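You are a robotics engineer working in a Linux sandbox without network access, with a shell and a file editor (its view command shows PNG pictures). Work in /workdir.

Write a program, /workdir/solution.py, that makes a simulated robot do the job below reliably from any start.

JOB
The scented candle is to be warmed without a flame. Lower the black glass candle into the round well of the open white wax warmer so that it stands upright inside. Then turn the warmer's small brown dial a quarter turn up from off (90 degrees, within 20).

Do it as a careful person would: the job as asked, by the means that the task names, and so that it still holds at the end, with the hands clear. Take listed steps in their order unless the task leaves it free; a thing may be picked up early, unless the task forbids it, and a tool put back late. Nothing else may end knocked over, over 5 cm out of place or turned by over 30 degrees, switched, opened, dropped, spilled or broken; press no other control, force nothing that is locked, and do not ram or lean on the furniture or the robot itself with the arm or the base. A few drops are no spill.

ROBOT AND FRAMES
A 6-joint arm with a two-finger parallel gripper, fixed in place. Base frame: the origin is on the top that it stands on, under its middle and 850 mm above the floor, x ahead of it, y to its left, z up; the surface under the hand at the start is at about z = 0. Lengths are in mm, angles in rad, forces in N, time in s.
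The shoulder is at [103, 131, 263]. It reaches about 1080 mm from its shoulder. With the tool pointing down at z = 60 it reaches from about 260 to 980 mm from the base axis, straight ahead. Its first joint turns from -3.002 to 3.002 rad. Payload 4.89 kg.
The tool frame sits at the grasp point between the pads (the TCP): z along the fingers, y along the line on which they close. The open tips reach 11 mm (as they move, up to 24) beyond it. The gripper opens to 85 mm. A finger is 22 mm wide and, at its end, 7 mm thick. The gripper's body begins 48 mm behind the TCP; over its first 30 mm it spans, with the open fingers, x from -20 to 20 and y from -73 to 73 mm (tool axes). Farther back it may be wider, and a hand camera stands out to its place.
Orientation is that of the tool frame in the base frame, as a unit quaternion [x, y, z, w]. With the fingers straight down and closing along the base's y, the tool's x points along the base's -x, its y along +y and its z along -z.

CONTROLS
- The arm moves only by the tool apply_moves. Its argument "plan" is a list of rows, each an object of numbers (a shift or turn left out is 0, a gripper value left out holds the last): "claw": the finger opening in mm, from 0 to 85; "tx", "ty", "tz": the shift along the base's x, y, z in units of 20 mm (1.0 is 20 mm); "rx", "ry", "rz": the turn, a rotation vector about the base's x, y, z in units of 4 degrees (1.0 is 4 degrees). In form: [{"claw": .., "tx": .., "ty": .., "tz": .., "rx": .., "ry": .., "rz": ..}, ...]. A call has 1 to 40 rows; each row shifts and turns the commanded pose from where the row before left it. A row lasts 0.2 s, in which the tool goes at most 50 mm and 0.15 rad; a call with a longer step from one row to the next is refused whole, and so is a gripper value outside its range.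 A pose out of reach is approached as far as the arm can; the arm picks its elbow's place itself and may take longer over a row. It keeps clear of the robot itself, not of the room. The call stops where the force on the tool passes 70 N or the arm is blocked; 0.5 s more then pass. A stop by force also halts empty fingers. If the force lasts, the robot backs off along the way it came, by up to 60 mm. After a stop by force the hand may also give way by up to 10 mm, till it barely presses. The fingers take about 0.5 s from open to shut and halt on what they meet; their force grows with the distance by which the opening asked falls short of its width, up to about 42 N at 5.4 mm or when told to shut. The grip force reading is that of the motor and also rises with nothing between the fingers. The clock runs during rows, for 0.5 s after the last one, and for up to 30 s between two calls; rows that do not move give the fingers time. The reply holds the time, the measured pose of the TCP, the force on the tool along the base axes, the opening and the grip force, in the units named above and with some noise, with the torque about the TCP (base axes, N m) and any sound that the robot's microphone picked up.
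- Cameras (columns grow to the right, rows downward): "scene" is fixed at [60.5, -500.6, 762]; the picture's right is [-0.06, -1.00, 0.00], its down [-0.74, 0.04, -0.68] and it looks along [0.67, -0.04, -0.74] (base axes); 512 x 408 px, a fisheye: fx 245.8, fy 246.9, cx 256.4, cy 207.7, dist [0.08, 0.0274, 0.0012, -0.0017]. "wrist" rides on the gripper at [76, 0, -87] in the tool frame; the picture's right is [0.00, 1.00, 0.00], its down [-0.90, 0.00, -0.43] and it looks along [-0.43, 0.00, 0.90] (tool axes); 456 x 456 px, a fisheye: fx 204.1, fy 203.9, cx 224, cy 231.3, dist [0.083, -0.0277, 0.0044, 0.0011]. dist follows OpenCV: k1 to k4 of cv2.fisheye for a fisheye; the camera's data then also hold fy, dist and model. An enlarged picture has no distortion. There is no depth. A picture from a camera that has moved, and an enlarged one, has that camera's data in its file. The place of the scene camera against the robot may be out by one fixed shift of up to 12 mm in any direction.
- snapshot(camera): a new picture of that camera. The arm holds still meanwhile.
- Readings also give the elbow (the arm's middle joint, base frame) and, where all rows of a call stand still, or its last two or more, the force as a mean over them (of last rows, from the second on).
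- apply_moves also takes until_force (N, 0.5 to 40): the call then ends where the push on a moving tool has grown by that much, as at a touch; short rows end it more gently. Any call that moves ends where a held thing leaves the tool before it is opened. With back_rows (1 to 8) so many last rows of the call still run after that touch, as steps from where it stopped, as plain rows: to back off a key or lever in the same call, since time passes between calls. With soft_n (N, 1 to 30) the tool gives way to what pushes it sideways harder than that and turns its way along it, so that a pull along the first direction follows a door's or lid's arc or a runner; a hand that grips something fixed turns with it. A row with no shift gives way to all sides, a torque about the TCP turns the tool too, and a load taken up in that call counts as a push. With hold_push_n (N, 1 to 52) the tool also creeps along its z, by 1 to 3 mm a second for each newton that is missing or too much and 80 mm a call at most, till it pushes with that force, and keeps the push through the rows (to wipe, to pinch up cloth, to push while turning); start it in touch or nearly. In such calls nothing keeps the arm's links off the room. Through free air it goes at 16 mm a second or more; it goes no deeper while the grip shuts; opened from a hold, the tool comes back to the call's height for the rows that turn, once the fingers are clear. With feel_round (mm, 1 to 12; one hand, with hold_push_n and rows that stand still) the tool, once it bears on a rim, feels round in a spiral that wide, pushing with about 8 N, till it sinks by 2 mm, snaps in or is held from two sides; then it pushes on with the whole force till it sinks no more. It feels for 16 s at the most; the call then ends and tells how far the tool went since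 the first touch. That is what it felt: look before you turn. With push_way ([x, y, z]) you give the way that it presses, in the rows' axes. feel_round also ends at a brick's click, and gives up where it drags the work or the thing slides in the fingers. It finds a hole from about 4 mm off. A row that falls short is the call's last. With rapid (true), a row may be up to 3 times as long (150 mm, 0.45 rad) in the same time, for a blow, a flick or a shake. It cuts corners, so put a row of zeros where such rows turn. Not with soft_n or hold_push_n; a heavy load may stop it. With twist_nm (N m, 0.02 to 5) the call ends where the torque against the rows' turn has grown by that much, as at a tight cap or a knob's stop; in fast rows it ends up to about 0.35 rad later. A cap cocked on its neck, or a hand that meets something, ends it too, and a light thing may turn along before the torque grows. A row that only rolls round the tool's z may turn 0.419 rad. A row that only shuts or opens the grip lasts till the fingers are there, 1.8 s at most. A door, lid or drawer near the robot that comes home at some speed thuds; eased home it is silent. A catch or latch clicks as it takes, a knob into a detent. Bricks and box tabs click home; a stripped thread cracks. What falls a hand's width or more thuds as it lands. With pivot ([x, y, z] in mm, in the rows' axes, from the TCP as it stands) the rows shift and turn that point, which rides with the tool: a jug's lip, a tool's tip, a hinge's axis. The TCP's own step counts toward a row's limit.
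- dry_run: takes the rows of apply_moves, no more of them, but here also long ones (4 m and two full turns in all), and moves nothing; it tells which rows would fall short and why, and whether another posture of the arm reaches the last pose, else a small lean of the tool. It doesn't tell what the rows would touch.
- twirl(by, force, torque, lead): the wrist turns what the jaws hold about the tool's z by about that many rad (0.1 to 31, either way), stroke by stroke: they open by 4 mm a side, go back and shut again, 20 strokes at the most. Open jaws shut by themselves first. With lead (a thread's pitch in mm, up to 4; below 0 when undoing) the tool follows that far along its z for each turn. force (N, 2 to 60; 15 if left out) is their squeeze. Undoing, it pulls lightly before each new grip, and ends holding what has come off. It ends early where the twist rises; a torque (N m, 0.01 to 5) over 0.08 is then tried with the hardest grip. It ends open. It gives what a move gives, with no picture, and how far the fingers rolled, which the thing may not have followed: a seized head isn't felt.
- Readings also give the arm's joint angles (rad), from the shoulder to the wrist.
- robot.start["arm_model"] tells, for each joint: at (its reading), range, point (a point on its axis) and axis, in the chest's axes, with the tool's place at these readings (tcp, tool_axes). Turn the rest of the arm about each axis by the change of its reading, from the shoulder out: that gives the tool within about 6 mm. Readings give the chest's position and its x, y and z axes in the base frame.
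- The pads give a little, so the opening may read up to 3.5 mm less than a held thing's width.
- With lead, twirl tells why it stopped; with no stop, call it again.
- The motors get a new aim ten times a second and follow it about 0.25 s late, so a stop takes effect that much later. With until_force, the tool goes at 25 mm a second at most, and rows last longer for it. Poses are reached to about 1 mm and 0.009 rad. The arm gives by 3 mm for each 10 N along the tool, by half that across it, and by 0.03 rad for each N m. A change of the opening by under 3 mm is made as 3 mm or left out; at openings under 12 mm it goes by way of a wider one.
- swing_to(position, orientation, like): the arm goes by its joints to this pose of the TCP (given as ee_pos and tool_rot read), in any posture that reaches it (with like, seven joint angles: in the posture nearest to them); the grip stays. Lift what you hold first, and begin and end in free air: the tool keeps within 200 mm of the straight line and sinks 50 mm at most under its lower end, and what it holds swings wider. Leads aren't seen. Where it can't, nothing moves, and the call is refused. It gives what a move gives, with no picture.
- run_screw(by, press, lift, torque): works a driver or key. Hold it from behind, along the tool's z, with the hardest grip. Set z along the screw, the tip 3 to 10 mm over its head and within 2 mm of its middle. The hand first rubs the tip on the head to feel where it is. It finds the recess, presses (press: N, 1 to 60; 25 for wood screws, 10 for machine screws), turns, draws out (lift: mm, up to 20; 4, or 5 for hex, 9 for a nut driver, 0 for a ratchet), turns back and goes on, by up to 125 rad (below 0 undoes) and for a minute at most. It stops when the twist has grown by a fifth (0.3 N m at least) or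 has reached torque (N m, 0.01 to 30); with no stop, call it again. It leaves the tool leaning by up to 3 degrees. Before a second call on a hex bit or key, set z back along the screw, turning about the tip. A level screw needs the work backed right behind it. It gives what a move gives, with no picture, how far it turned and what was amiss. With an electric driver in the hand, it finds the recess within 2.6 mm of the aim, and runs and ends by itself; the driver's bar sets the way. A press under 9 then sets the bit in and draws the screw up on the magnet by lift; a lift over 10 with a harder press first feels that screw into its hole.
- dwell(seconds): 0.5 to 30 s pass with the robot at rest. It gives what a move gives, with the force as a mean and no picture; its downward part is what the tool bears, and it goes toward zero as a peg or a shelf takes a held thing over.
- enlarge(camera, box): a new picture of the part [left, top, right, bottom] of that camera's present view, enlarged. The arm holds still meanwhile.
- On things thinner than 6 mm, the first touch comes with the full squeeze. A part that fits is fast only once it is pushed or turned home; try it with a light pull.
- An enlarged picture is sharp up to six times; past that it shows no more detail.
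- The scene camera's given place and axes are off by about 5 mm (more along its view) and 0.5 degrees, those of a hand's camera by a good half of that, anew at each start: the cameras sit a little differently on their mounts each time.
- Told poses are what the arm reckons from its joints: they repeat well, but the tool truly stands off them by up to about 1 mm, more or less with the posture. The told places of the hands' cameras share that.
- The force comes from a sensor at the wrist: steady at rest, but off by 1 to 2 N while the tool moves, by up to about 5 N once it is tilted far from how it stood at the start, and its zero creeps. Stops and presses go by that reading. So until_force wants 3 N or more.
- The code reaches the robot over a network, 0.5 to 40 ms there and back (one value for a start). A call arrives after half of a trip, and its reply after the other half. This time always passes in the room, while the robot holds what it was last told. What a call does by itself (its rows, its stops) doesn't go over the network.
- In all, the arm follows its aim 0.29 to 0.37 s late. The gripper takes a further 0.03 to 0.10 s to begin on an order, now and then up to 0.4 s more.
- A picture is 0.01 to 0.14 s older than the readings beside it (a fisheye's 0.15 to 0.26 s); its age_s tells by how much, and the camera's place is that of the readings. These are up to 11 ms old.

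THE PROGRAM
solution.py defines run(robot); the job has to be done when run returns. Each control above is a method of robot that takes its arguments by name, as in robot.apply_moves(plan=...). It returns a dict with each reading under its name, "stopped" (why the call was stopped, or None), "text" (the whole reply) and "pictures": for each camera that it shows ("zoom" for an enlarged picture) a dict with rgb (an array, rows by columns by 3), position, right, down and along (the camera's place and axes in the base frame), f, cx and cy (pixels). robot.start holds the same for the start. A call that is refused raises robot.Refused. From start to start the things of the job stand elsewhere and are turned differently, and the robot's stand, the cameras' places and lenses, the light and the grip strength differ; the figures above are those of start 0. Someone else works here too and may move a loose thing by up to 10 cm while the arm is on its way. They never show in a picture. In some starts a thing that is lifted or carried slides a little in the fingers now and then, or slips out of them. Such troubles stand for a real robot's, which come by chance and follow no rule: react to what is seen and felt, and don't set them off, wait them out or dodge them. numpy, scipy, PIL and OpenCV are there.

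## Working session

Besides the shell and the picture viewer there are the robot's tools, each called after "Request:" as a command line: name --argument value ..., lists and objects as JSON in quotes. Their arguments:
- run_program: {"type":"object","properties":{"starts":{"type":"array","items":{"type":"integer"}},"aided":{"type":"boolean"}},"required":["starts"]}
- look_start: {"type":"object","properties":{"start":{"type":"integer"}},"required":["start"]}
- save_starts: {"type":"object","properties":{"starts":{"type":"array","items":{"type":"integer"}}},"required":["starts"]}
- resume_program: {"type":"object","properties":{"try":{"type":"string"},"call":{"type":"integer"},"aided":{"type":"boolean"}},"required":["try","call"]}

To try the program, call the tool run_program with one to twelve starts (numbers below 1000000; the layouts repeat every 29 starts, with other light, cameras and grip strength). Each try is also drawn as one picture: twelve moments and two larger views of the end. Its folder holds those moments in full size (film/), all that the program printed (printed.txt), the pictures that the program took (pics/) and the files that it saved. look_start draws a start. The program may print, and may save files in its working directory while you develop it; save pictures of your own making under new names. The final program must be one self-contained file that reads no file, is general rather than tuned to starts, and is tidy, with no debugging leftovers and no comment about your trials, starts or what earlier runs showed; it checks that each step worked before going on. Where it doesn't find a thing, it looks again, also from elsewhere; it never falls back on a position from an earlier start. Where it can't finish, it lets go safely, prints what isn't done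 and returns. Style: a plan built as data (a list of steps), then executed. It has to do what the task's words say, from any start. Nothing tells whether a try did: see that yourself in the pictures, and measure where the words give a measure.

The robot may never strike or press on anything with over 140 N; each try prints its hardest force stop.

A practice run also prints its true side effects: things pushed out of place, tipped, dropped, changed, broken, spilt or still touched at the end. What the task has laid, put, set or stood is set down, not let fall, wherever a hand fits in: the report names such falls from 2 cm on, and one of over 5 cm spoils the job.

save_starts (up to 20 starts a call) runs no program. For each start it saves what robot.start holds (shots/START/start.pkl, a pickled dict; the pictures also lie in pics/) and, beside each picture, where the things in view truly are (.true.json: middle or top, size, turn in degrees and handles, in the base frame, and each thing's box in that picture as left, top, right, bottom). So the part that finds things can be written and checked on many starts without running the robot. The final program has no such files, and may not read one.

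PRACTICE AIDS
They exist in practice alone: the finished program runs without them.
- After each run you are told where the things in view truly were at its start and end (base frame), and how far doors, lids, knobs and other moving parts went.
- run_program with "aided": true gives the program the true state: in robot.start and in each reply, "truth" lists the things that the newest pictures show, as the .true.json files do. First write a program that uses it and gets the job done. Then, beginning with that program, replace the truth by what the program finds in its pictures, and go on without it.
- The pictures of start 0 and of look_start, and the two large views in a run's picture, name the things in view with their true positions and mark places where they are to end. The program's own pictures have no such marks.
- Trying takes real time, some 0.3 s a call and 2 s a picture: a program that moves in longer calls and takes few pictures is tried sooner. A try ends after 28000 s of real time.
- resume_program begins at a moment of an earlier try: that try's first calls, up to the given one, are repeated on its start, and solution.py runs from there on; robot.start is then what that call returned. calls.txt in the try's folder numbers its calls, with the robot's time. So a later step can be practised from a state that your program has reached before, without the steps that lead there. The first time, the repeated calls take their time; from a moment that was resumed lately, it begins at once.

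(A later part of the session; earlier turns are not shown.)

View /workdir/runs/007_start102/film.png

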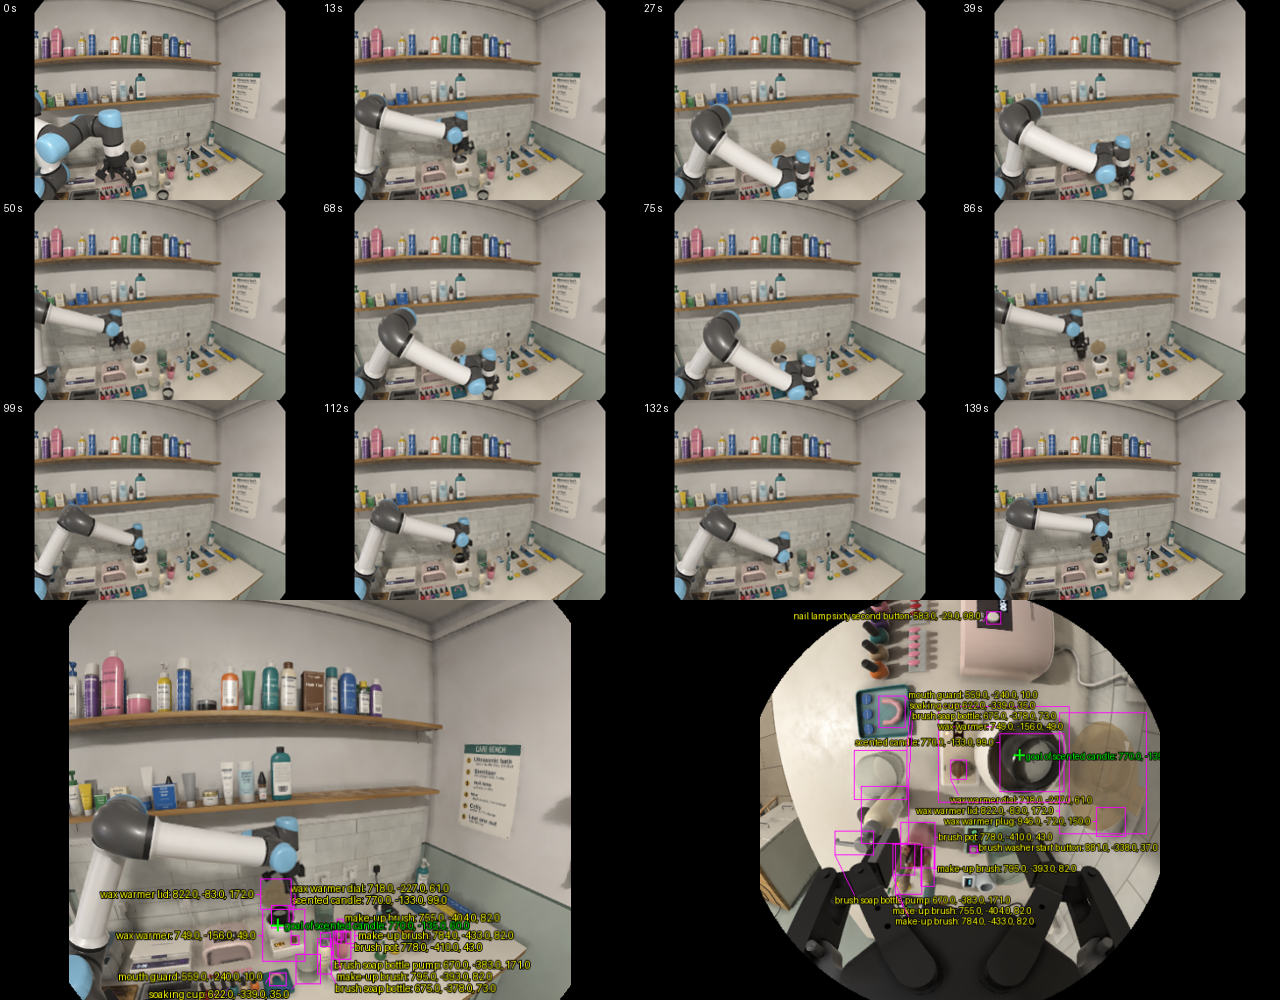

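```bash
cd /workdir; cut -c1-170 runs/007_start102/calls.txt | head -90; ls runs/007_start102/pics | head -50 | tr '\n' ' '
```

```text
1 2.1 s apply_moves
2 2.1 s snapshot
3 5.7 s apply_moves
4 5.7 s snapshot
5 8.6 s apply_moves
6 8.6 s snapshot
7 10.3 s apply_moves
8 10.3 s snapshot
9 13.2 s apply_moves
10 13.2 s snapshot
11 16.2 s apply_moves
12 16.2 s snapshot
13 18.2 s apply_moves
14 20.1 s apply_moves
15 26.6 s apply_moves
16 26.6 s snapshot
17 28.3 s apply_moves
18 28.3 s snapshot
19 30.1 s apply_moves
20 33.6 s apply_moves
21 35.4 s apply_moves
22 37.6 s apply_moves
23 38.7 s apply_moves
24 40.8 s apply_moves
25 42.3 s apply_moves
26 44.0 s apply_moves
27 44.0 s snapshot
28 47.0 s apply_moves
29 47.0 s snapshot
30 49.9 s apply_moves
31 49.9 s snapshot
32 51.7 s apply_moves
33 51.7 s snapshot
34 54.5 s apply_moves
35 54.5 s snapshot
36 57.6 s apply_moves
37 57.6 s snapshot
38 59.3 s apply_moves
39 61.2 s apply_moves
40 67.7 s apply_moves
41 67.7 s snapshot
42 69.5 s apply_moves
43 69.5 s snapshot
44 71.2 s apply_moves
45 74.7 s apply_moves
46 76.5 s apply_moves
47 80.4 s apply_moves
48 86.3 s apply_moves
49 86.3 s snapshot
50 89.7 s apply_moves
51 92.0 s apply_moves
52 92.0 s snapshot
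53 93.7 s apply_moves
54 98.9 s apply_moves
55 100.1 s apply_moves
56 101.6 s apply_moves
57 103.7 s apply_moves
58 105.4 s apply_moves
59 105.4 s snapshot
60 107.8 s apply_moves
61 112.5 s apply_moves
62 113.7 s apply_moves
63 115.8 s apply_moves
64 115.8 s snapshot
65 115.9 s enlarge
66 121.0 s apply_moves
67 121.1 s snapshot
68 121.1 s enlarge
69 123.3 s apply_moves
70 125.9 s apply_moves
71 127.0 s apply_moves
72 131.7 s apply_moves
73 132.8 s apply_moves
74 134.5 s apply_moves
75 134.5 s snapshot
76 134.5 s enlarge
77 137.5 s apply_moves
78 139.0 s apply_moves
000_scene.json 000_scene.png 000_wrist.json 000_wrist.png 002_wrist.json 002_wrist.png 005_wrist.json 005_wrist.png 007_wrist.json 007_wrist.png 009_wrist.json 009_wrist.png 012_wrist.json 012_wrist.png 014_wrist.json 014_wrist.png 020_wrist.json 020_wrist.png 022_wrist.json 022_wrist.png 034_wrist.json 034_wrist.png 036_wrist.json 036_wrist.png 039_wrist.json 039_wrist.png 041_wrist.json 041_wrist.png 043_wrist.json 043_wrist.png 046_wrist.json 046_wrist.png 051_wrist.json 051_wrist.png 053_wrist.json 053_wrist.png 062_wrist.json 062_wrist.png 066_wrist.json 066_wrist.png 075_wrist.json 075_wrist.png 081_wrist.json 081_wrist.png 082_zoom.json 082_zoom.png 085_wrist.json 085_wrist.png 086_zoom.json 086_zoom.png 
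```

Request:
run_program --starts '[103,104,105,106,107,108,109,110,111,112,113,114]'

```text
start 103: the program ran to its end; ended at 98 s after 55 calls; force stops 0; side effects: none; picture: runs/008_start103/film.png
truly, at the start (base frame, mm): scented candle middle [268.0, -245.0, 39.0], turned 100.0 degrees; wax pot top [735.0, -99.0, 60.0], turned -45.0 degrees; wax warmer dial middle [682.0, -191.0, 61.0], turned to 0.0 degrees (shut 0.0, open 180.0); brush soap bottle pump middle [635.0, -348.0, 171.0], slid to -0.0 (shut 0.0, open 13.0); brush soap bottle middle [640.0, -343.0, 73.0], turned -45.0 degrees; rinsing cup middle [619.0, -392.0, 30.0], turned -45.0 degrees; make-up brush middle [720.0, -369.0, 82.0], turned -45.0 degrees; soaking cup middle [587.0, -304.0, 35.0], turned -45.0 degrees; cleaning tablet middle [504.0, -266.0, 7.0], turned -45.0 degrees
truly, at the end (base frame, mm): scented candle middle [734.0, -100.0, 99.0], turned 103.0 degrees; wax pot top [735.0, -99.0, 60.0], turned -45.0 degrees; wax warmer dial middle [683.0, -192.0, 61.0], turned to 90.6 degrees (shut 0.0, open 180.0); brush soap bottle pump middle [635.0, -348.0, 171.0], slid to -0.0 (shut 0.0, open 13.0); wax warmer lid middle [787.0, -47.0, 172.0], turned to 88.0 degrees (shut 0.0, open 88.0); make-up brush middle [720.0, -369.0, 82.0], turned -45.0 degrees; wax warmer middle [714.0, -120.0, 49.0], turned -45.0 degrees; make-up brush middle [759.0, -358.0, 82.0], turned -45.0 degrees; brush soap bottle middle [640.0, -343.0, 73.0], turned -45.0 degrees; make-up brush middle [749.0, -398.0, 82.0], turned -45.0 degrees; soaking cup middle [587.0, -304.0, 35.0], turned -45.0 degrees; wax warmer plug middle [911.0, -36.0, 150.0], turned -45.0 degrees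; nail lamp sixty second button middle [548.0, 7.0, 98.0], slid to -0.0 (shut 0.0, open 4.0); brush pot middle [743.0, -374.0, 43.0], turned -45.0 degrees; mouth guard middle [523.0, -205.0, 10.0], turned -45.0 degrees; brush washer start button middle [845.0, -303.0, 37.0], slid to -0.0 (shut 0.0, open 4.0)
truly, parts that move: wax warmer dial turns from 0 (shut) to 180 (open) degrees: 0 at the start, 0 to 90.6 on the way, 90.6 at the end; brush soap bottle pump slides from 0 (shut) to 13 (open) mm: -0 at the start, -0 to -0 on the way, -0 at the end; wax warmer lid turns from 0 (shut) to 88 (open) degrees: 88 at the start, 88 to 88 on the way, 88 at the end; nail lamp sixty second button slides from 0 (shut) to 4 (open) mm: -0 at the start, -0 to -0 on the way, -0 at the end; nail lamp thirty second button slides from 0 (shut) to 4 (open) mm: -0 at the start, -0 to -0 on the way, -0 at the end; brush washer start button slides from 0 (shut) to 4 (open) mm: -0 at the start, -0 to -0 on the way, -0 at the end
Done: the candle stands in the well and the dial is seen at 90 degrees.

start 104: the program ran to its end; ended at 94 s after 51 calls; force stops 0; side effects: none; picture: runs/008_start104/film.png
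truly, at the start (base frame, mm): scented candle middle [445.0, -328.0, 39.0], turned 136.0 degrees; wax pot top [739.0, -126.0, 60.0], turned 35.0 degrees; wax warmer dial middle [822.0, -194.0, 61.0], turned to 0.0 degrees (shut 0.0, open 180.0)
truly, at the end (base frame, mm): scented candle middle [740.0, -125.0, 99.0], turned -150.0 degrees; wax pot top [739.0, -126.0, 60.0], turned 35.0 degrees; wax warmer dial middle [822.0, -194.0, 61.0], turned to 89.1 degrees (shut 0.0, open 180.0); wax warmer lid middle [697.0, -66.0, 172.0], turned to 87.9 degrees (shut 0.0, open 88.0); wax warmer plug middle [946.0, -72.0, 150.0], turned -45.0 degrees; wax warmer middle [757.0, -150.0, 49.0], turned 35.0 degrees; wax warmer cord middle [829.0, -54.0, 53.0]; make-up brush middle [795.0, -393.0, 82.0], turned -45.0 degrees; brush soap bottle pump middle [670.0, -383.0, 171.0], slid to -0.0 (shut 0.0, open 13.0); brush washer middle [897.0, -291.0, 63.0], turned -45.0 degrees; brush washer plug middle [1073.0, -199.0, 150.0], turned -45.0 degrees; make-up brush middle [755.0, -405.0, 82.0], turned -45.0 degrees; brush washer start button middle [880.0, -339.0, 37.0], slid to -0.0 (shut 0.0, open 4.0); make-up brush middle [784.0, -433.0, 82.0], turned -45.0 degrees; brush soap bottle middle [675.0, -378.0, 73.0], turned -45.0 degrees; nail lamp plug middle [776.0, 98.0, 150.0], turned -45.0 degrees
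truly, parts that move: wax warmer dial turns from 0 (shut) to 180 (open) degrees: 0 at the start, 0 to 89.1 on the way, 89.1 at the end; brush soap bottle pump slides from 0 (shut) to 13 (open) mm: -0 at the start, -0 to -0 on the way, -0 at the end; wax warmer lid turns from 0 (shut) to 88 (open) degrees: 87.8 at the start, 87.8 to 87.9 on the way, 87.9 at the end; nail lamp sixty second button slides from 0 (shut) to 4 (open) mm: -0 at the start, -0 to -0 on the way, -0 at the end; top bench drawer slides from 0 (shut) to 400 (open) mm: 0 at the start, 0 to 0 on the way, 0 at the end; brush washer start button slides from 0 (shut) to 4 (open) mm: -0 at the start, -0 to -0 on the way, -0 at the end; nail lamp thirty second button slides from 0 (shut) to 4 (open) mm: -0 at the start, -0 to -0 on the way, -0 at the end
Done: the candle stands in the well and the dial is seen at 90 degrees.

start 105: the program ran to its end; ended at 119 s after 66 calls; force stops 0; side effects: none; picture: runs/008_start105/film.png
truly, at the start (base frame, mm): scented candle middle [273.0, -262.0, 39.0], turned 108.0 degrees; wax pot top [806.0, -169.0, 60.0], turned -45.0 degrees; wax warmer dial middle [753.0, -262.0, 61.0], turned to 0.0 degrees (shut 0.0, open 180.0); night cream jar middle [511.0, 198.0, 624.0], turned -47.0 degrees; cotton buds box middle [571.0, 136.0, 643.0], turned -47.0 degrees; clay mask tube middle [627.0, 66.0, 660.0], turned 141.0 degrees; serum bottle middle [613.0, 180.0, 655.0], turned 138.0 degrees; tooth picks box middle [445.0, 242.0, 645.0], turned 136.0 degrees; serum bottle middle [658.0, 100.0, 655.0], turned -132.0 degrees; dental floss box middle [471.0, 270.0, 635.0], turned -41.0 degrees; day cream jar middle [686.0, 26.0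, 624.0], turned -45.0 degrees; toothpaste tube middle [561.0, 248.0, 675.0], turned 133.0 degrees; dental floss box middle [395.0, 288.0, 635.0], turned -50.0 degrees; uv steriliser plug middle [642.0, 232.0, 150.0], turned -45.0 degrees; nail lamp thirty second button middle [579.0, -24.0, 98.0], slid to -0.0 (shut 0.0, open 4.0); uv steriliser lid middle [438.0, 169.0, 64.0], turned to -0.0 degrees (shut 0.0, open 105.0)
truly, at the end (base frame, mm): scented candle middle [808.0, -173.0, 99.0], turned 111.0 degrees; wax pot top [806.0, -169.0, 60.0], turned -45.0 degrees; wax warmer dial middle [753.0, -262.0, 61.0], turned to 90.2 degrees (shut 0.0, open 180.0); brush soap bottle pump middle [706.0, -418.0, 171.0], slid to -0.0 (shut 0.0, open 13.0); wax warmer lid middle [858.0, -118.0, 172.0], turned to 88.0 degrees (shut 0.0, open 88.0); make-up brush middle [790.0, -440.0, 82.0], turned -45.0 degrees; wax warmer middle [785.0, -191.0, 49.0], turned -45.0 degrees; make-up brush middle [830.0, -428.0, 82.0], turned -45.0 degrees; brush soap bottle middle [711.0, -413.0, 73.0], turned -45.0 degrees; make-up brush middle [820.0, -468.0, 82.0], turned -45.0 degrees; soaking cup middle [658.0, -375.0, 35.0], turned -45.0 degrees; wax warmer plug middle [982.0, -107.0, 150.0], turned -45.0 degrees; nail lamp sixty second button middle [619.0, -64.0, 98.0], slid to -0.0 (shut 0.0, open 4.0); brush pot middle [813.0, -445.0, 43.0], turned -45.0 degrees; mouth guard middle [594.0, -276.0, 10.0], turned -45.0 degrees; brush washer start button middle [916.0, -374.0, 37.0], slid to -0.0 (shut 0.0, open 4.0)
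truly, parts that move: wax warmer dial turns from 0 (shut) to 180 (open) degrees: 0 at the start, 0 to 90.2 on the way, 90.2 at the end; nail lamp thirty second button slides from 0 (shut) to 4 (open) mm: -0 at the start, -0 to -0 on the way, -0 at the end; uv steriliser lid turns from 0 (shut) to 105 (open) degrees: -0 at the start, -0 to -0 on the way, -0 at the end; uv steriliser start button slides from 0 (shut) to 4 (open) mm: -0 at the start, -0 to -0 on the way, -0 at the end; nail lamp sixty second button slides from 0 (shut) to 4 (open) mm: -0 at the start, -0 to -0 on the way, -0 at the end; brush soap bottle pump slides from 0 (shut) to 13 (open) mm: -0 at the start, -0 to -0 on the way, -0 at the end; wax warmer lid turns from 0 (shut) to 88 (open) degrees: 88 at the start, 88 to 88 on the way, 88 at the end; brush washer start button slides from 0 (shut) to 4 (open) mm: -0 at the start, -0 to -0 on the way, -0 at the end
Could not grip the candle: the candle is no longer where it was seen.
Done: the candle stands in the well and the dial is seen at 90 degrees.

start 106: the program ran to its end; ended at 97 s after 51 calls; force stops 0; side effects: none; picture: runs/008_start106/film.png
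truly, at the start (base frame, mm): scented candle middle [419.0, -308.0, 39.0], turned 140.0 degrees; wax pot top [745.0, -195.0, 60.0], turned -118.0 degrees; wax warmer dial middle [641.0, -171.0, 61.0], turned to 0.0 degrees (shut 0.0, open 180.0); night cream jar middle [476.0, 233.0, 624.0], turned -47.0 degrees; dental floss box middle [360.0, 323.0, 635.0], turned -50.0 degrees; cotton buds box middle [536.0, 171.0, 643.0], turned -47.0 degrees; kids paste tube middle [319.0, 373.0, 655.0], turned -43.0 degrees; toothpaste tube middle [526.0, 284.0, 675.0], turned 133.0 degrees; clay mask tube middle [591.0, 101.0, 660.0], turned 141.0 degrees; cleanser bottle middle [293.0, 430.0, 663.0], turned -38.0 degrees; uv steriliser lid middle [402.0, 204.0, 64.0], turned to -0.0 degrees (shut 0.0, open 105.0); day cream jar middle [651.0, 61.0, 624.0], turned -45.0 degrees; uv steriliser plug middle [607.0, 267.0, 150.0], turned -45.0 degrees; face scrub tube middle [238.0, 456.0, 665.0], turned -46.0 degrees; uv steriliser start button middle [410.0, 85.0, 43.0], slid to -0.0 (shut 0.0, open 4.0); clay mask tube middle [268.0, 489.0, 660.0], turned -41.0 degrees
truly, at the end (base frame, mm): scented candle middle [743.0, -195.0, 99.0], turned 85.0 degrees; wax pot top [744.0, -195.0, 60.0], turned -118.0 degrees; wax warmer dial middle [640.0, -171.0, 61.0], turned to 90.4 degrees (shut 0.0, open 180.0); wax warmer lid middle [808.0, -229.0, 172.0], turned to 87.3 degrees (shut 0.0, open 88.0); nail lamp sixty second button middle [583.0, -29.0, 98.0], slid to -0.0 (shut 0.0, open 4.0); brush soap bottle pump middle [670.0, -383.0, 171.0], slid to -0.0 (shut 0.0, open 13.0); wax warmer middle [718.0, -181.0, 49.0], turned -118.0 degrees; nail lamp thirty second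 button middle [544.0, 11.0, 98.0], slid to -0.0 (shut 0.0, open 4.0); mouth guard middle [559.0, -240.0, 10.0], turned -45.0 degrees; nail lamp middle [583.0, 11.0, 48.0], turned -45.0 degrees; nail tip stand middle [509.0, -127.0, 17.0], turned -45.0 degrees; nail polish bottle middle [484.0, -202.0, 38.0], turned -25.0 degrees; brush soap bottle middle [675.0, -378.0, 73.0], turned -45.0 degrees; soaking cup middle [622.0, -339.0, 35.0], turned -45.0 degrees; mouth guard dish middle [541.0, -258.0, 6.0], turned -45.0 degrees; nail polish bottle middle [460.0, -177.0, 38.0], turned -35.0 degrees
truly, parts that move: wax warmer dial turns from 0 (shut) to 180 (open) degrees: 0 at the start, 0 to 90.4 on the way, 90.4 at the end; uv steriliser lid turns from 0 (shut) to 105 (open) degrees: -0 at the start, -0 to -0 on the way, -0 at the end; uv steriliser start button slides from 0 (shut) to 4 (open) mm: -0 at the start, -0 to -0 on the way, -0 at the end; ultrasonic cleaner start button slides from 0 (shut) to 4 (open) mm: -0 at the start, -0 to -0 on the way, -0 at the end; ultrasonic cleaner lid turns from 0 (shut) to 105 (open) degrees: -0 at the start, -0 to -0 on the way, -0 at the end; brush soap bottle pump slides from 0 (shut) to 13 (open) mm: -0 at the start, -0 to -0 on the way, -0 at the end; wax warmer lid turns from 0 (shut) to 88 (open) degrees: 87.3 at the start, 87.3 to 87.3 on the way, 87.3 at the end; nail lamp sixty second button slides from 0 (shut) to 4 (open) mm: -0 at the start, -0 to -0 on the way, -0 at the end
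Done: the candle stands in the well and the dial is seen at 90 degrees.

start 107: the program ran to its end; ended at 99 s after 55 calls; force stops 0; side effects: none; picture: runs/008_start107/film.png
truly, at the start (base frame, mm): scented candle middle [200.0, -266.0, 39.0], turned 148.0 degrees; wax pot top [771.0, -134.0, 60.0], turned -45.0 degrees; wax warmer dial middle [718.0, -227.0, 61.0], turned to 0.0 degrees (shut 0.0, open 180.0); brush soap bottle pump middle [670.0, -383.0, 171.0], slid to -0.0 (shut 0.0, open 13.0); brush soap bottle middle [675.0, -378.0, 73.0], turned -45.0 degrees; rinsing cup middle [654.0, -428.0, 30.0], turned -45.0 degrees; soaking cup middle [622.0, -339.0, 35.0], turned -45.0 degrees; cleaning tablet middle [540.0, -302.0, 7.0], turned -45.0 degrees; cleaning tablet middle [518.0, -281.0, 7.0], turned -45.0 degrees; make-up brush middle [755.0, -404.0, 82.0], turned -45.0 degrees; cleaning tablet middle [497.0, -259.0, 7.0], turned -45.0 degrees; mouth guard dish middle [541.0, -258.0, 6.0], turned -45.0 degrees; nail polish bottle middle [484.0, -201.0, 38.0], turned -25.0 degrees; make-up brush middle [784.0, -433.0, 82.0], turned -45.0 degrees; mouth guard middle [559.0, -240.0, 10.0], turned -45.0 degrees; nail polish bottle middle [460.0, -177.0, 38.0], turned -35.0 degrees
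truly, at the end (base frame, mm): scented candle middle [771.0, -135.0, 99.0], turned 126.0 degrees; wax pot top [771.0, -134.0, 60.0], turned -45.0 degrees; wax warmer dial middle [718.0, -227.0, 61.0], turned to 90.2 degrees (shut 0.0, open 180.0); brush soap bottle pump middle [670.0, -383.0, 171.0], slid to -0.0 (shut 0.0, open 13.0); wax warmer lid middle [823.0, -82.0, 172.0], turned to 88.0 degrees (shut 0.0, open 88.0); make-up brush middle [755.0, -404.0, 82.0], turned -45.0 degrees; wax warmer middle [750.0, -155.0, 49.0], turned -45.0 degrees; make-up brush middle [795.0, -393.0, 82.0], turned -45.0 degrees; brush soap bottle middle [675.0, -378.0, 73.0], turned -45.0 degrees; make-up brush middle [784.0, -433.0, 82.0], turned -45.0 degrees; soaking cup middle [622.0, -339.0, 35.0], turned -45.0 degrees; nail lamp sixty second button middle [583.0, -29.0, 98.0], slid to -0.0 (shut 0.0, open 4.0); wax warmer plug middle [946.0, -72.0, 150.0], turned -45.0 degrees; brush pot middle [778.0, -410.0, 43.0], turned -45.0 degrees; mouth guard middle [559.0, -240.0, 10.0], turned -45.0 degrees; brush washer start button middle [881.0, -338.0, 37.0], slid to -0.0 (shut 0.0, open 4.0)
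truly, parts that move: wax warmer dial turns from 0 (shut) to 180 (open) degrees: 0 at the start, 0 to 90.3 on the way, 90.2 at the end; brush soap bottle pump slides from 0 (shut) to 13 (open) mm: -0 at the start, -0 to -0 on the way, -0 at the end; wax warmer lid turns from 0 (shut) to 88 (open) degrees: 88 at the start, 88 to 88 on the way, 88 at the end; nail lamp sixty second button slides from 0 (shut) to 4 (open) mm: -0 at the start, -0 to -0 on the way, -0 at the end; nail lamp thirty second button slides from 0 (shut) to 4 (open) mm: -0 at the start, -0 to -0 on the way, -0 at the end; brush washer start button slides from 0 (shut) to 4 (open) mm: -0 at the start, -0 to -0 on the way, -0 at the end
Done: the candle stands in the well and the dial is seen at 90 degrees.

start 108: the program ran to its end; ended at 94 s after 49 calls; force stops 0; side effects: none; picture: runs/008_start108/film.png
truly, at the start (base frame, mm): scented candle middle [489.0, -358.0, 39.0], turned 44.0 degrees; wax pot top [752.0, -142.0, 60.0], turned -135.0 degrees; wax warmer dial middle [659.0, -88.0, 61.0], turned to 0.0 degrees (shut 0.0, open 180.0); nail lamp sixty second button middle [548.0, 7.0, 98.0], slid to -0.0 (shut 0.0, open 4.0); nail lamp thirty second button middle [508.0, 46.0, 98.0], slid to -0.0 (shut 0.0, open 4.0); nail lamp middle [548.0, 46.0, 48.0], turned -45.0 degrees; nail polish bottle middle [400.0, -117.0, 38.0], turned -45.0 degrees; nail polish bottle middle [378.0, -95.0, 38.0], turned -25.0 degrees; nail tip stand middle [474.0, -92.0, 17.0], turned -45.0 degrees; nail polish bottle middle [424.0, -141.0, 38.0], turned -35.0 degrees; nail tip stand middle [403.0, -21.0, 17.0], turned -45.0 degrees; nail polish bottle middle [354.0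, -71.0, 38.0], turned -35.0 degrees; nail polish bottle middle [449.0, -166.0, 38.0], turned -25.0 degrees; nail polish bottle middle [329.0, -46.0, 38.0], turned -45.0 degrees; uv steriliser start button middle [375.0, 120.0, 43.0], slid to -0.0 (shut 0.0, open 4.0); mouth guard middle [523.0, -205.0, 10.0], turned -45.0 degrees
truly, at the end (base frame, mm): scented candle middle [751.0, -141.0, 99.0], turned -56.0 degrees; wax pot top [752.0, -142.0, 60.0], turned -135.0 degrees; wax warmer dial middle [659.0, -88.0, 61.0], turned to 90.3 degrees (shut 0.0, open 180.0); wax warmer lid middle [803.0, -194.0, 172.0], turned to 87.9 degrees (shut 0.0, open 88.0); nail lamp sixty second button middle [548.0, 7.0, 98.0], slid to -0.0 (shut 0.0, open 4.0); wax warmer middle [731.0, -121.0, 49.0], turned -135.0 degrees; nail lamp plug middle [741.0, 133.0, 150.0], turned -45.0 degrees; nail lamp thirty second button middle [508.0, 46.0, 98.0], slid to -0.0 (shut 0.0, open 4.0); nail lamp middle [548.0, 46.0, 48.0], turned -45.0 degrees; wax warmer plug middle [911.0, -36.0, 150.0], turned -45.0 degrees; brush soap bottle pump middle [635.0, -348.0, 171.0], slid to -0.0 (shut 0.0, open 13.0); wax warmer cord middle [852.0, -137.0, 53.0]; nail tip stand middle [474.0, -92.0, 17.0], turned -45.0 degrees; mouth guard middle [523.0, -205.0, 10.0], turned -45.0 degrees; nail lamp cord middle [695.0, 118.0, 29.0]; brush soap bottle middle [640.0, -343.0, 73.0], turned -45.0 degrees
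truly, parts that move: wax warmer dial turns from 0 (shut) to 180 (open) degrees: 0 at the start, 0 to 90.3 on the way, 90.3 at the end; nail lamp sixty second button slides from 0 (shut) to 4 (open) mm: -0 at the start, -0 to -0 on the way, -0 at the end; nail lamp thirty second button slides from 0 (shut) to 4 (open) mm: -0 at the start, -0 to -0 on the way, -0 at the end; uv steriliser start button slides from 0 (shut) to 4 (open) mm: -0 at the start, -0 to -0 on the way, -0 at the end; brush soap bottle pump slides from 0 (shut) to 13 (open) mm: -0 at the start, -0 to -0 on the way, -0 at the end; wax warmer lid turns from 0 (shut) to 88 (open) degrees: 87.9 at the start, 87.9 to 87.9 on the way, 87.9 at the end; top bench drawer slides from 0 (shut) to 400 (open) mm: 0 at the start, 0 to 0 on the way, 0 at the end; brush washer start button slides from 0 (shut) to 4 (open) mm: -0 at the start, -0 to -0 on the way, -0 at the end
Done: the candle stands in the well and the dial is seen at 90 degrees.

start 109: the program ran to its end; ended at 133 s after 74 calls; force stops 0; side effects: none; picture: runs/008_start109/film.png
truly, at the start (base frame, mm): scented candle middle [480.0, -526.0, 39.0], turned 20.0 degrees; wax warmer dial middle [669.0, -136.0, 61.0], turned to 0.0 degrees (shut 0.0, open 180.0); brush soap bottle pump middle [670.0, -383.0, 171.0], slid to -0.0 (shut 0.0, open 13.0); brush soap bottle middle [675.0, -378.0, 73.0], turned -45.0 degrees; rinsing cup middle [654.0, -428.0, 30.0], turned -45.0 degrees; cleaning tablet middle [540.0, -302.0, 7.0], turned -45.0 degrees; soaking cup middle [622.0, -339.0, 35.0], turned -45.0 degrees; cleaning tablet middle [518.0, -281.0, 7.0], turned -45.0 degrees; cleaning tablet middle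 [497.0, -259.0, 7.0], turned -45.0 degrees; make-up brush middle [755.0, -404.0, 82.0], turned -45.0 degrees
truly, at the end (base frame, mm): scented candle middle [771.0, -165.0, 99.0], turned -57.0 degrees; wax pot top [772.0, -164.0, 60.0], turned -120.0 degrees; wax warmer dial middle [669.0, -136.0, 61.0], turned to 90.7 degrees (shut 0.0, open 180.0); wax warmer lid middle [835.0, -201.0, 172.0], turned to 88.0 degrees (shut 0.0, open 88.0); nail lamp sixty second button middle [583.0, -29.0, 98.0], slid to -0.0 (shut 0.0, open 4.0); wax warmer middle [746.0, -149.0, 49.0], turned -120.0 degrees; nail lamp thirty second button middle [544.0, 11.0, 98.0], slid to -0.0 (shut 0.0, open 4.0); brush soap bottle pump middle [670.0, -383.0, 171.0], slid to -0.0 (shut 0.0, open 13.0); nail lamp middle [583.0, 11.0, 48.0], turned -45.0 degrees; nail lamp plug middle [776.0, 98.0, 150.0], turned -45.0 degrees; mouth guard middle [559.0, -240.0, 10.0], turned -45.0 degrees; nail tip stand middle [509.0, -127.0, 17.0], turned -45.0 degrees; wax warmer plug middle [946.0, -72.0, 150.0], turned -45.0 degrees; wax warmer cord middle [894.0, -174.0, 65.0]; nail polish bottle middle [484.0, -201.0, 38.0], turned -25.0 degrees; brush soap bottle middle [675.0, -378.0, 73.0], turned -45.0 degrees
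truly, parts that move: wax warmer dial turns from 0 (shut) to 180 (open) degrees: 0 at the start, 0 to 90.7 on the way, 90.7 at the end; brush soap bottle pump slides from 0 (shut) to 13 (open) mm: -0 at the start, -0 to -0 on the way, -0 at the end; wax warmer lid turns from 0 (shut) to 88 (open) degrees: 88 at the start, 88 to 88 on the way, 88 at the end; nail lamp sixty second button slides from 0 (shut) to 4 (open) mm: -0 at the start, -0 to -0 on the way, -0 at the end; top bench drawer slides from 0 (shut) to 400 (open) mm: 0 at the start, 0 to 0 on the way, 0 at the end; brush washer start button slides from 0 (shut) to 4 (open) mm: -0 at the start, -0 to -0 on the way, -0 at the end; nail lamp thirty second button slides from 0 (shut) to 4 (open) mm: -0 at the start, -0 to -0 on the way, -0 at the end
Could not carry the candle over the well: the candle has slipped out of the fingers.
Done: the candle stands in the well and the dial is seen at 90 degrees.

start 110: the program ran to its end; ended at 101 s after 55 calls; force stops 0; side effects: none; picture: runs/008_start110/film.png
truly, at the start (base frame, mm): scented candle middle [330.0, -351.0, 39.0], turned -23.0 degrees; wax pot top [819.0, -201.0, 60.0], turned -128.0 degrees; wax warmer dial middle [720.0, -160.0, 61.0], turned to 0.0 degrees (shut 0.0, open 180.0); uv steriliser lid middle [438.0, 169.0, 64.0], turned to -0.0 degrees (shut 0.0, open 105.0); ultrasonic cleaner start button middle [229.0, 269.0, 78.0], slid to -0.0 (shut 0.0, open 4.0); uv steriliser start button middle [445.0, 50.0, 43.0], slid to -0.0 (shut 0.0, open 4.0); uv steriliser middle [423.0, 155.0, 29.0], turned -45.0 degrees; night cream jar middle [511.0, 198.0, 624.0], turned -47.0 degrees; dental floss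 box middle [396.0, 288.0, 635.0], turned -50.0 degrees; tooth picks box middle [445.0, 242.0, 645.0], turned 136.0 degrees; ultrasonic cleaner lid middle [237.0, 364.0, 114.0], turned to -0.0 degrees (shut 0.0, open 105.0); dental floss box middle [471.0, 269.0, 635.0], turned -41.0 degrees; uv steriliser plug middle [642.0, 232.0, 150.0], turned -45.0 degrees; pocket comb middle [350.0, 25.0, 7.0], turned -45.0 degrees; ultrasonic cleaner plug middle [430.0, 444.0, 150.0], turned -45.0 degrees; spectacles middle [198.0, 163.0, 13.0], turned -45.0 degrees
truly, at the end (base frame, mm): scented candle middle [817.0, -204.0, 99.0], turned -83.0 degrees; wax warmer dial middle [720.0, -160.0, 61.0], turned to 90.3 degrees (shut 0.0, open 180.0); wax warmer lid middle [877.0, -245.0, 172.0], turned to 88.0 degrees (shut 0.0, open 88.0); nail lamp sixty second button middle [619.0, -64.0, 98.0], slid to -0.0 (shut 0.0, open 4.0); wax warmer middle [795.0, -183.0, 49.0], turned -128.0 degrees; nail lamp thirty second button middle [579.0, -25.0, 98.0], slid to -0.0 (shut 0.0, open 4.0); nail lamp plug middle [812.0, 62.0, 150.0], turned -45.0 degrees; nail lamp middle [619.0, -25.0, 48.0], turned -45.0 degrees; brush soap bottle pump middle [706.0, -419.0, 171.0], slid to -0.0 (shut 0.0, open 13.0); wax warmer plug middle [982.0, -107.0, 150.0], turned -45.0 degrees; nail tip stand middle [544.0, -163.0, 17.0], turned -45.0 degrees; mouth guard middle [594.0, -276.0, 10.0], turned -45.0 degrees; wax warmer cord middle [932.0, -200.0, 46.0]; nail lamp cord middle [765.0, 47.0, 29.0]; nail polish bottle middle [520.0, -237.0, 38.0], turned -25.0 degrees; brush soap bottle middle [711.0, -414.0, 73.0], turned -45.0 degrees
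truly, parts that move: wax warmer dial turns from 0 (shut) to 180 (open) degrees: 0 at the start, 0 to 90.8 on the way, 90.3 at the end; uv steriliser lid turns from 0 (shut) to 105 (open) degrees: -0 at the start, -0 to -0 on the way, -0 at the end; ultrasonic cleaner start button slides from 0 (shut) to 4 (open) mm: -0 at the start, -0 to -0 on the way, -0 at the end; uv steriliser start button slides from 0 (shut) to 4 (open) mm: -0 at the start, -0 to -0 on the way, -0 at the end; ultrasonic cleaner lid turns from 0 (shut) to 105 (open) degrees: -0 at the start, -0 to -0 on the way, -0 at the end; brush soap bottle pump slides from 0 (shut) to 13 (open) mm: -0 at the start, -0 to -0 on the way, -0 at the end; wax warmer lid turns from 0 (shut) to 88 (open) degrees: 88 at the start, 88 to 88 on the way, 88 at the end; nail lamp sixty second button slides from 0 (shut) to 4 (open) mm: -0 at the start, -0 to -0 on the way, -0 at the end
Done: the candle stands in the well and the dial is seen at 90 degrees.

start 111: the program ran to its end; ended at 95 s after 53 calls; force stops 0; side effects: none; picture: runs/008_start111/film.png
truly, at the start (base frame, mm): scented candle middle [477.0, -385.0, 39.0], turned -38.0 degrees; wax pot top [735.0, -99.0, 60.0], turned -45.0 degrees; wax warmer dial middle [682.0, -191.0, 61.0], turned to 0.0 degrees (shut 0.0, open 180.0)
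truly, at the end (base frame, mm): scented candle middle [735.0, -99.0, 99.0], turned -53.0 degrees; wax pot top [735.0, -99.0, 60.0], turned -45.0 degrees; wax warmer dial middle [683.0, -192.0, 61.0], turned to 90.1 degrees (shut 0.0, open 180.0); brush soap bottle pump middle [635.0, -348.0, 171.0], slid to -0.0 (shut 0.0, open 13.0); wax warmer lid middle [787.0, -47.0, 172.0], turned to 88.0 degrees (shut 0.0, open 88.0); make-up brush middle [720.0, -369.0, 82.0], turned -45.0 degrees; wax warmer middle [715.0, -121.0, 49.0], turned -45.0 degrees; make-up brush middle [759.0, -358.0, 82.0], turned -45.0 degrees; brush soap bottle middle [640.0, -343.0, 73.0], turned -45.0 degrees; make-up brush middle [749.0, -398.0, 82.0], turned -45.0 degrees; soaking cup middle [587.0, -304.0, 35.0], turned -45.0 degrees; nail lamp sixty second button middle [548.0, 7.0, 98.0], slid to -0.0 (shut 0.0, open 4.0); wax warmer plug middle [911.0, -36.0, 150.0], turned -45.0 degrees; brush pot middle [743.0, -374.0, 43.0], turned -45.0 degrees; mouth guard middle [523.0, -205.0, 10.0], turned -45.0 degrees; brush washer start button middle [845.0, -303.0, 37.0], slid to -0.0 (shut 0.0, open 4.0)
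truly, parts that move: wax warmer dial turns from 0 (shut) to 180 (open) degrees: 0 at the start, 0 to 90.1 on the way, 90.1 at the end; brush soap bottle pump slides from 0 (shut) to 13 (open) mm: -0 at the start, -0 to -0 on the way, -0 at the end; wax warmer lid turns from 0 (shut) to 88 (open) degrees: 88 at the start, 88 to 88 on the way, 88 at the end; nail lamp sixty second button slides from 0 (shut) to 4 (open) mm: -0 at the start, -0 to -0 on the way, -0 at the end; nail lamp thirty second button slides from 0 (shut) to 4 (open) mm: -0 at the start, -0 to -0 on the way, -0 at the end; brush washer start button slides from 0 (shut) to 4 (open) mm: -0 at the start, -0 to -0 on the way, -0 at the end
Done: the candle stands in the well and the dial is seen at 90 degrees.

start 112: the program ran to its end; ended at 94 s after 53 calls; force stops 0; side effects: none; picture: runs/008_start112/film.png
truly, at the start (base frame, mm): scented candle middle [353.0, -281.0, 39.0], turned 67.0 degrees; wax pot top [815.0, -203.0, 60.0], turned -36.0 degrees; wax warmer dial middle [777.0, -303.0, 61.0], turned to 0.0 degrees (shut 0.0, open 180.0); nail lamp sixty second button middle [619.0, -64.0, 98.0], slid to -0.0 (shut 0.0, open 4.0); nail lamp thirty second button middle [579.0, -24.0, 98.0], slid to -0.0 (shut 0.0, open 4.0); nail polish bottle middle [495.0, -212.0, 38.0], turned -35.0 degrees; nail polish bottle middle [470.0, -187.0, 38.0], turned -45.0 degrees; nail polish bottle middle [520.0, -237.0, 38.0], turned -25.0 degrees; nail polish bottle middle [449.0, -166.0, 38.0], turned -25.0 degrees; nail polish bottle middle [424.0, -141.0, 38.0], turned -35.0 degrees; nail tip stand middle [545.0, -162.0, 17.0], turned -45.0 degrees; nail polish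 bottle middle [400.0, -117.0, 38.0], turned -45.0 degrees; brush soap bottle pump middle [706.0, -418.0, 171.0], slid to -0.0 (shut 0.0, open 13.0); nail tip stand middle [474.0, -92.0, 17.0], turned -45.0 degrees; cleaning tablet middle [533.0, -295.0, 7.0], turned -45.0 degrees; mouth guard middle [594.0, -276.0, 10.0], turned -45.0 degrees
truly, at the end (base frame, mm): scented candle middle [815.0, -203.0, 99.0], turned 92.0 degrees; wax pot top [814.0, -203.0, 60.0], turned -36.0 degrees; wax warmer dial middle [776.0, -303.0, 61.0], turned to 89.7 degrees (shut 0.0, open 180.0); brush soap bottle pump middle [706.0, -418.0, 171.0], slid to -0.0 (shut 0.0, open 13.0); wax warmer lid middle [858.0, -144.0, 172.0], turned to 88.0 degrees (shut 0.0, open 88.0); make-up brush middle [830.0, -428.0, 82.0], turned -45.0 degrees; make-up brush middle [790.0, -440.0, 82.0], turned -45.0 degrees; brush soap bottle middle [711.0, -413.0, 73.0], turned -45.0 degrees; make-up brush middle [820.0, -468.0, 82.0], turned -45.0 degrees; wax warmer middle [797.0, -227.0, 49.0], turned -36.0 degrees; brush pot middle [813.0, -445.0, 43.0], turned -45.0 degrees; soaking cup middle [658.0, -375.0, 35.0], turned -45.0 degrees; brush washer start button middle [916.0, -374.0, 37.0], slid to -0.0 (shut 0.0, open 4.0); brush washer middle [933.0, -326.0, 63.0], turned -45.0 degrees; wax warmer plug middle [982.0, -107.0, 150.0], turned -45.0 degrees; rinsing cup middle [690.0, -463.0, 30.0], turned -45.0 degrees
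truly, parts that move: wax warmer dial turns from 0 (shut) to 180 (open) degrees: 0 at the start, 0 to 89.7 on the way, 89.7 at the end; nail lamp sixty second button slides from 0 (shut) to 4 (open) mm: -0 at the start, -0 to -0 on the way, -0 at the end; nail lamp thirty second button slides from 0 (shut) to 4 (open) mm: -0 at the start, -0 to -0 on the way, -0 at the end; brush soap bottle pump slides from 0 (shut) to 13 (open) mm: -0 at the start, -0 to -0 on the way, -0 at the end; wax warmer lid turns from 0 (shut) to 88 (open) degrees: 88 at the start, 88 to 88 on the way, 88 at the end; brush washer start button slides from 0 (shut) to 4 (open) mm: -0 at the start, -0 to -0 on the way, -0 at the end
Done: the candle stands in the well and the dial is seen at 90 degrees.

start 113: the program ran to its end; ended at 104 s after 55 calls; force stops 0; side effects: none; picture: runs/008_start113/film.png
truly, at the start (base frame, mm): scented candle middle [297.0, -191.0, 39.0], turned 156.0 degrees; wax pot top [774.0, -188.0, 60.0], turned -141.0 degrees; wax warmer dial middle [688.0, -125.0, 61.0], turned to 0.0 degrees (shut 0.0, open 180.0); brush soap bottle pump middle [670.0, -383.0, 171.0], slid to -0.0 (shut 0.0, open 13.0); brush soap bottle middle [675.0, -378.0, 73.0], turned -45.0 degrees; cleaning tablet middle [540.0, -302.0, 7.0], turned -45.0 degrees; cleaning tablet middle [518.0, -281.0, 7.0], turned -45.0 degrees; soaking cup middle [622.0, -339.0, 35.0], turned -45.0 degrees; cleaning tablet middle [497.0, -260.0, 7.0], turned -45.0 degrees; nail polish bottle middle [484.0, -202.0, 38.0], turned -25.0 degrees; mouth guard dish middle [541.0, -258.0, 6.0], turned -45.0 degrees; rinsing cup middle [654.0, -428.0, 30.0], turned -45.0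 degrees; mouth guard middle [559.0, -240.0, 10.0], turned -45.0 degrees; nail polish bottle middle [460.0, -177.0, 38.0], turned -35.0 degrees; make-up brush middle [755.0, -405.0, 82.0], turned -45.0 degrees; nail polish bottle middle [435.0, -152.0, 38.0], turned -45.0 degrees
truly, at the end (base frame, mm): scented candle middle [772.0, -188.0, 99.0], turned 65.0 degrees; wax pot top [774.0, -188.0, 60.0], turned -141.0 degrees; wax warmer dial middle [688.0, -125.0, 61.0], turned to 90.5 degrees (shut 0.0, open 180.0); wax warmer lid middle [819.0, -245.0, 172.0], turned to 87.5 degrees (shut 0.0, open 88.0); nail lamp sixty second button middle [583.0, -29.0, 98.0], slid to -0.0 (shut 0.0, open 4.0); wax warmer middle [755.0, -165.0, 49.0], turned -141.0 degrees; nail lamp thirty second button middle [544.0, 11.0, 98.0], slid to -0.0 (shut 0.0, open 4.0); nail lamp plug middle [776.0, 98.0, 150.0], turned -45.0 degrees; nail lamp middle [583.0, 11.0, 48.0], turned -45.0 degrees; brush soap bottle pump middle [670.0, -383.0, 171.0], slid to -0.0 (shut 0.0, open 13.0); wax warmer plug middle [946.0, -72.0, 150.0], turned -45.0 degrees; wax warmer cord middle [874.0, -172.0, 58.0]; nail tip stand middle [509.0, -127.0, 17.0], turned -45.0 degrees; mouth guard middle [559.0, -240.0, 10.0], turned -45.0 degrees; nail lamp cord middle [730.0, 83.0, 29.0]; nail polish bottle middle [484.0, -202.0, 38.0], turned -25.0 degrees
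truly, parts that move: wax warmer dial turns from 0 (shut) to 180 (open) degrees: 0 at the start, 0 to 90.5 on the way, 90.5 at the end; brush soap bottle pump slides from 0 (shut) to 13 (open) mm: -0 at the start, -0 to -0 on the way, -0 at the end; wax warmer lid turns from 0 (shut) to 88 (open) degrees: 87.5 at the start, 87.5 to 87.5 on the way, 87.5 at the end; nail lamp sixty second button slides from 0 (shut) to 4 (open) mm: -0 at the start, -0 to -0 on the way, -0 at the end; nail lamp thirty second button slides from 0 (shut) to 4 (open) mm: -0 at the start, -0 to -0 on the way, -0 at the end
Done: the candle stands in the well and the dial is seen at 90 degrees.

start 114: the program ran to its end; ended at 98 s after 53 calls; force stops 0; side effects: none; picture: runs/008_start114/film.png
truly, at the start (base frame, mm): scented candle middle [192.0, -290.0, 39.0], turned -77.0 degrees; wax pot top [770.0, -191.0, 60.0], turned -115.0 degrees; wax warmer dial middle [665.0, -174.0, 61.0], turned to 0.0 degrees (shut 0.0, open 180.0); brush soap bottle pump middle [670.0, -383.0, 171.0], slid to -0.0 (shut 0.0, open 13.0); nail polish bottle middle [460.0, -177.0, 38.0], turned -35.0 degrees; nail polish bottle middle [484.0, -201.0, 38.0], turned -25.0 degrees; nail polish bottle middle [435.0, -152.0, 38.0], turned -45.0 degrees; nail polish bottle middle [414.0, -131.0, 38.0], turned -25.0 degrees; nail lamp sixty second button middle [583.0, -29.0, 98.0], slid to -0.0 (shut 0.0, open 4.0); nail polish bottle middle [389.0, -106.0, 38.0], turned -35.0 degrees; nail lamp thirty second button middle [544.0, 11.0, 98.0], slid to -0.0 (shut 0.0, open 4.0); cleaning tablet middle [497.0, -259.0, 7.0], turned -45.0 degrees; nail polish bottle middle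 [364.0, -81.0, 38.0], turned -45.0 degrees; nail tip stand middle [509.0, -127.0, 17.0], turned -45.0 degrees; cleaning tablet middle [518.0, -281.0, 7.0], turned -45.0 degrees; mouth guard middle [559.0, -240.0, 10.0], turned -45.0 degrees
truly, at the end (base frame, mm): scented candle middle [771.0, -191.0, 99.0], turned -150.0 degrees; wax pot top [770.0, -191.0, 60.0], turned -114.0 degrees; wax warmer dial middle [665.0, -174.0, 61.0], turned to 90.3 degrees (shut 0.0, open 180.0); wax warmer lid middle [837.0, -222.0, 172.0], turned to 88.0 degrees (shut 0.0, open 88.0); brush soap bottle pump middle [670.0, -383.0, 171.0], slid to -0.0 (shut 0.0, open 13.0); nail lamp sixty second button middle [583.0, -29.0, 98.0], slid to -0.0 (shut 0.0, open 4.0); wax warmer middle [743.0, -179.0, 49.0], turned -114.0 degrees; nail lamp thirty second button middle [544.0, 11.0, 98.0], slid to -0.0 (shut 0.0, open 4.0); mouth guard middle [559.0, -240.0, 10.0], turned -45.0 degrees; brush soap bottle middle [675.0, -378.0, 73.0], turned -45.0 degrees; nail lamp middle [583.0, 11.0, 48.0], turned -45.0 degrees; soaking cup middle [622.0, -339.0, 35.0], turned -45.0 degrees; make-up brush middle [755.0, -404.0, 82.0], turned -45.0 degrees; nail tip stand middle [509.0, -127.0, 17.0], turned -45.0 degrees; nail polish bottle middle [484.0, -201.0, 38.0], turned -25.0 degrees; make-up brush middle [795.0, -393.0, 82.0], turned -45.0 degrees
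truly, parts that move: wax warmer dial turns from 0 (shut) to 180 (open) degrees: 0 at the start, 0 to 90.3 on the way, 90.3 at the end; brush soap bottle pump slides from 0 (shut) to 13 (open) mm: -0 at the start, -0 to -0 on the way, -0 at the end; nail lamp sixty second button slides from 0 (shut) to 4 (open) mm: -0 at the start, -0 to -0 on the way, -0 at the end; nail lamp thirty second button slides from 0 (shut) to 4 (open) mm: -0 at the start, -0 to -0 on the way, -0 at the end; wax warmer lid turns from 0 (shut) to 88 (open) degrees: 88 at the start, 88 to 88 on the way, 88 at the end; brush washer start button slides from 0 (shut) to 4 (open) mm: -0 at the start, -0 to -0 on the way, -0 at the end
Done: the candle stands in the well and the dial is seen at 90 degrees.
```

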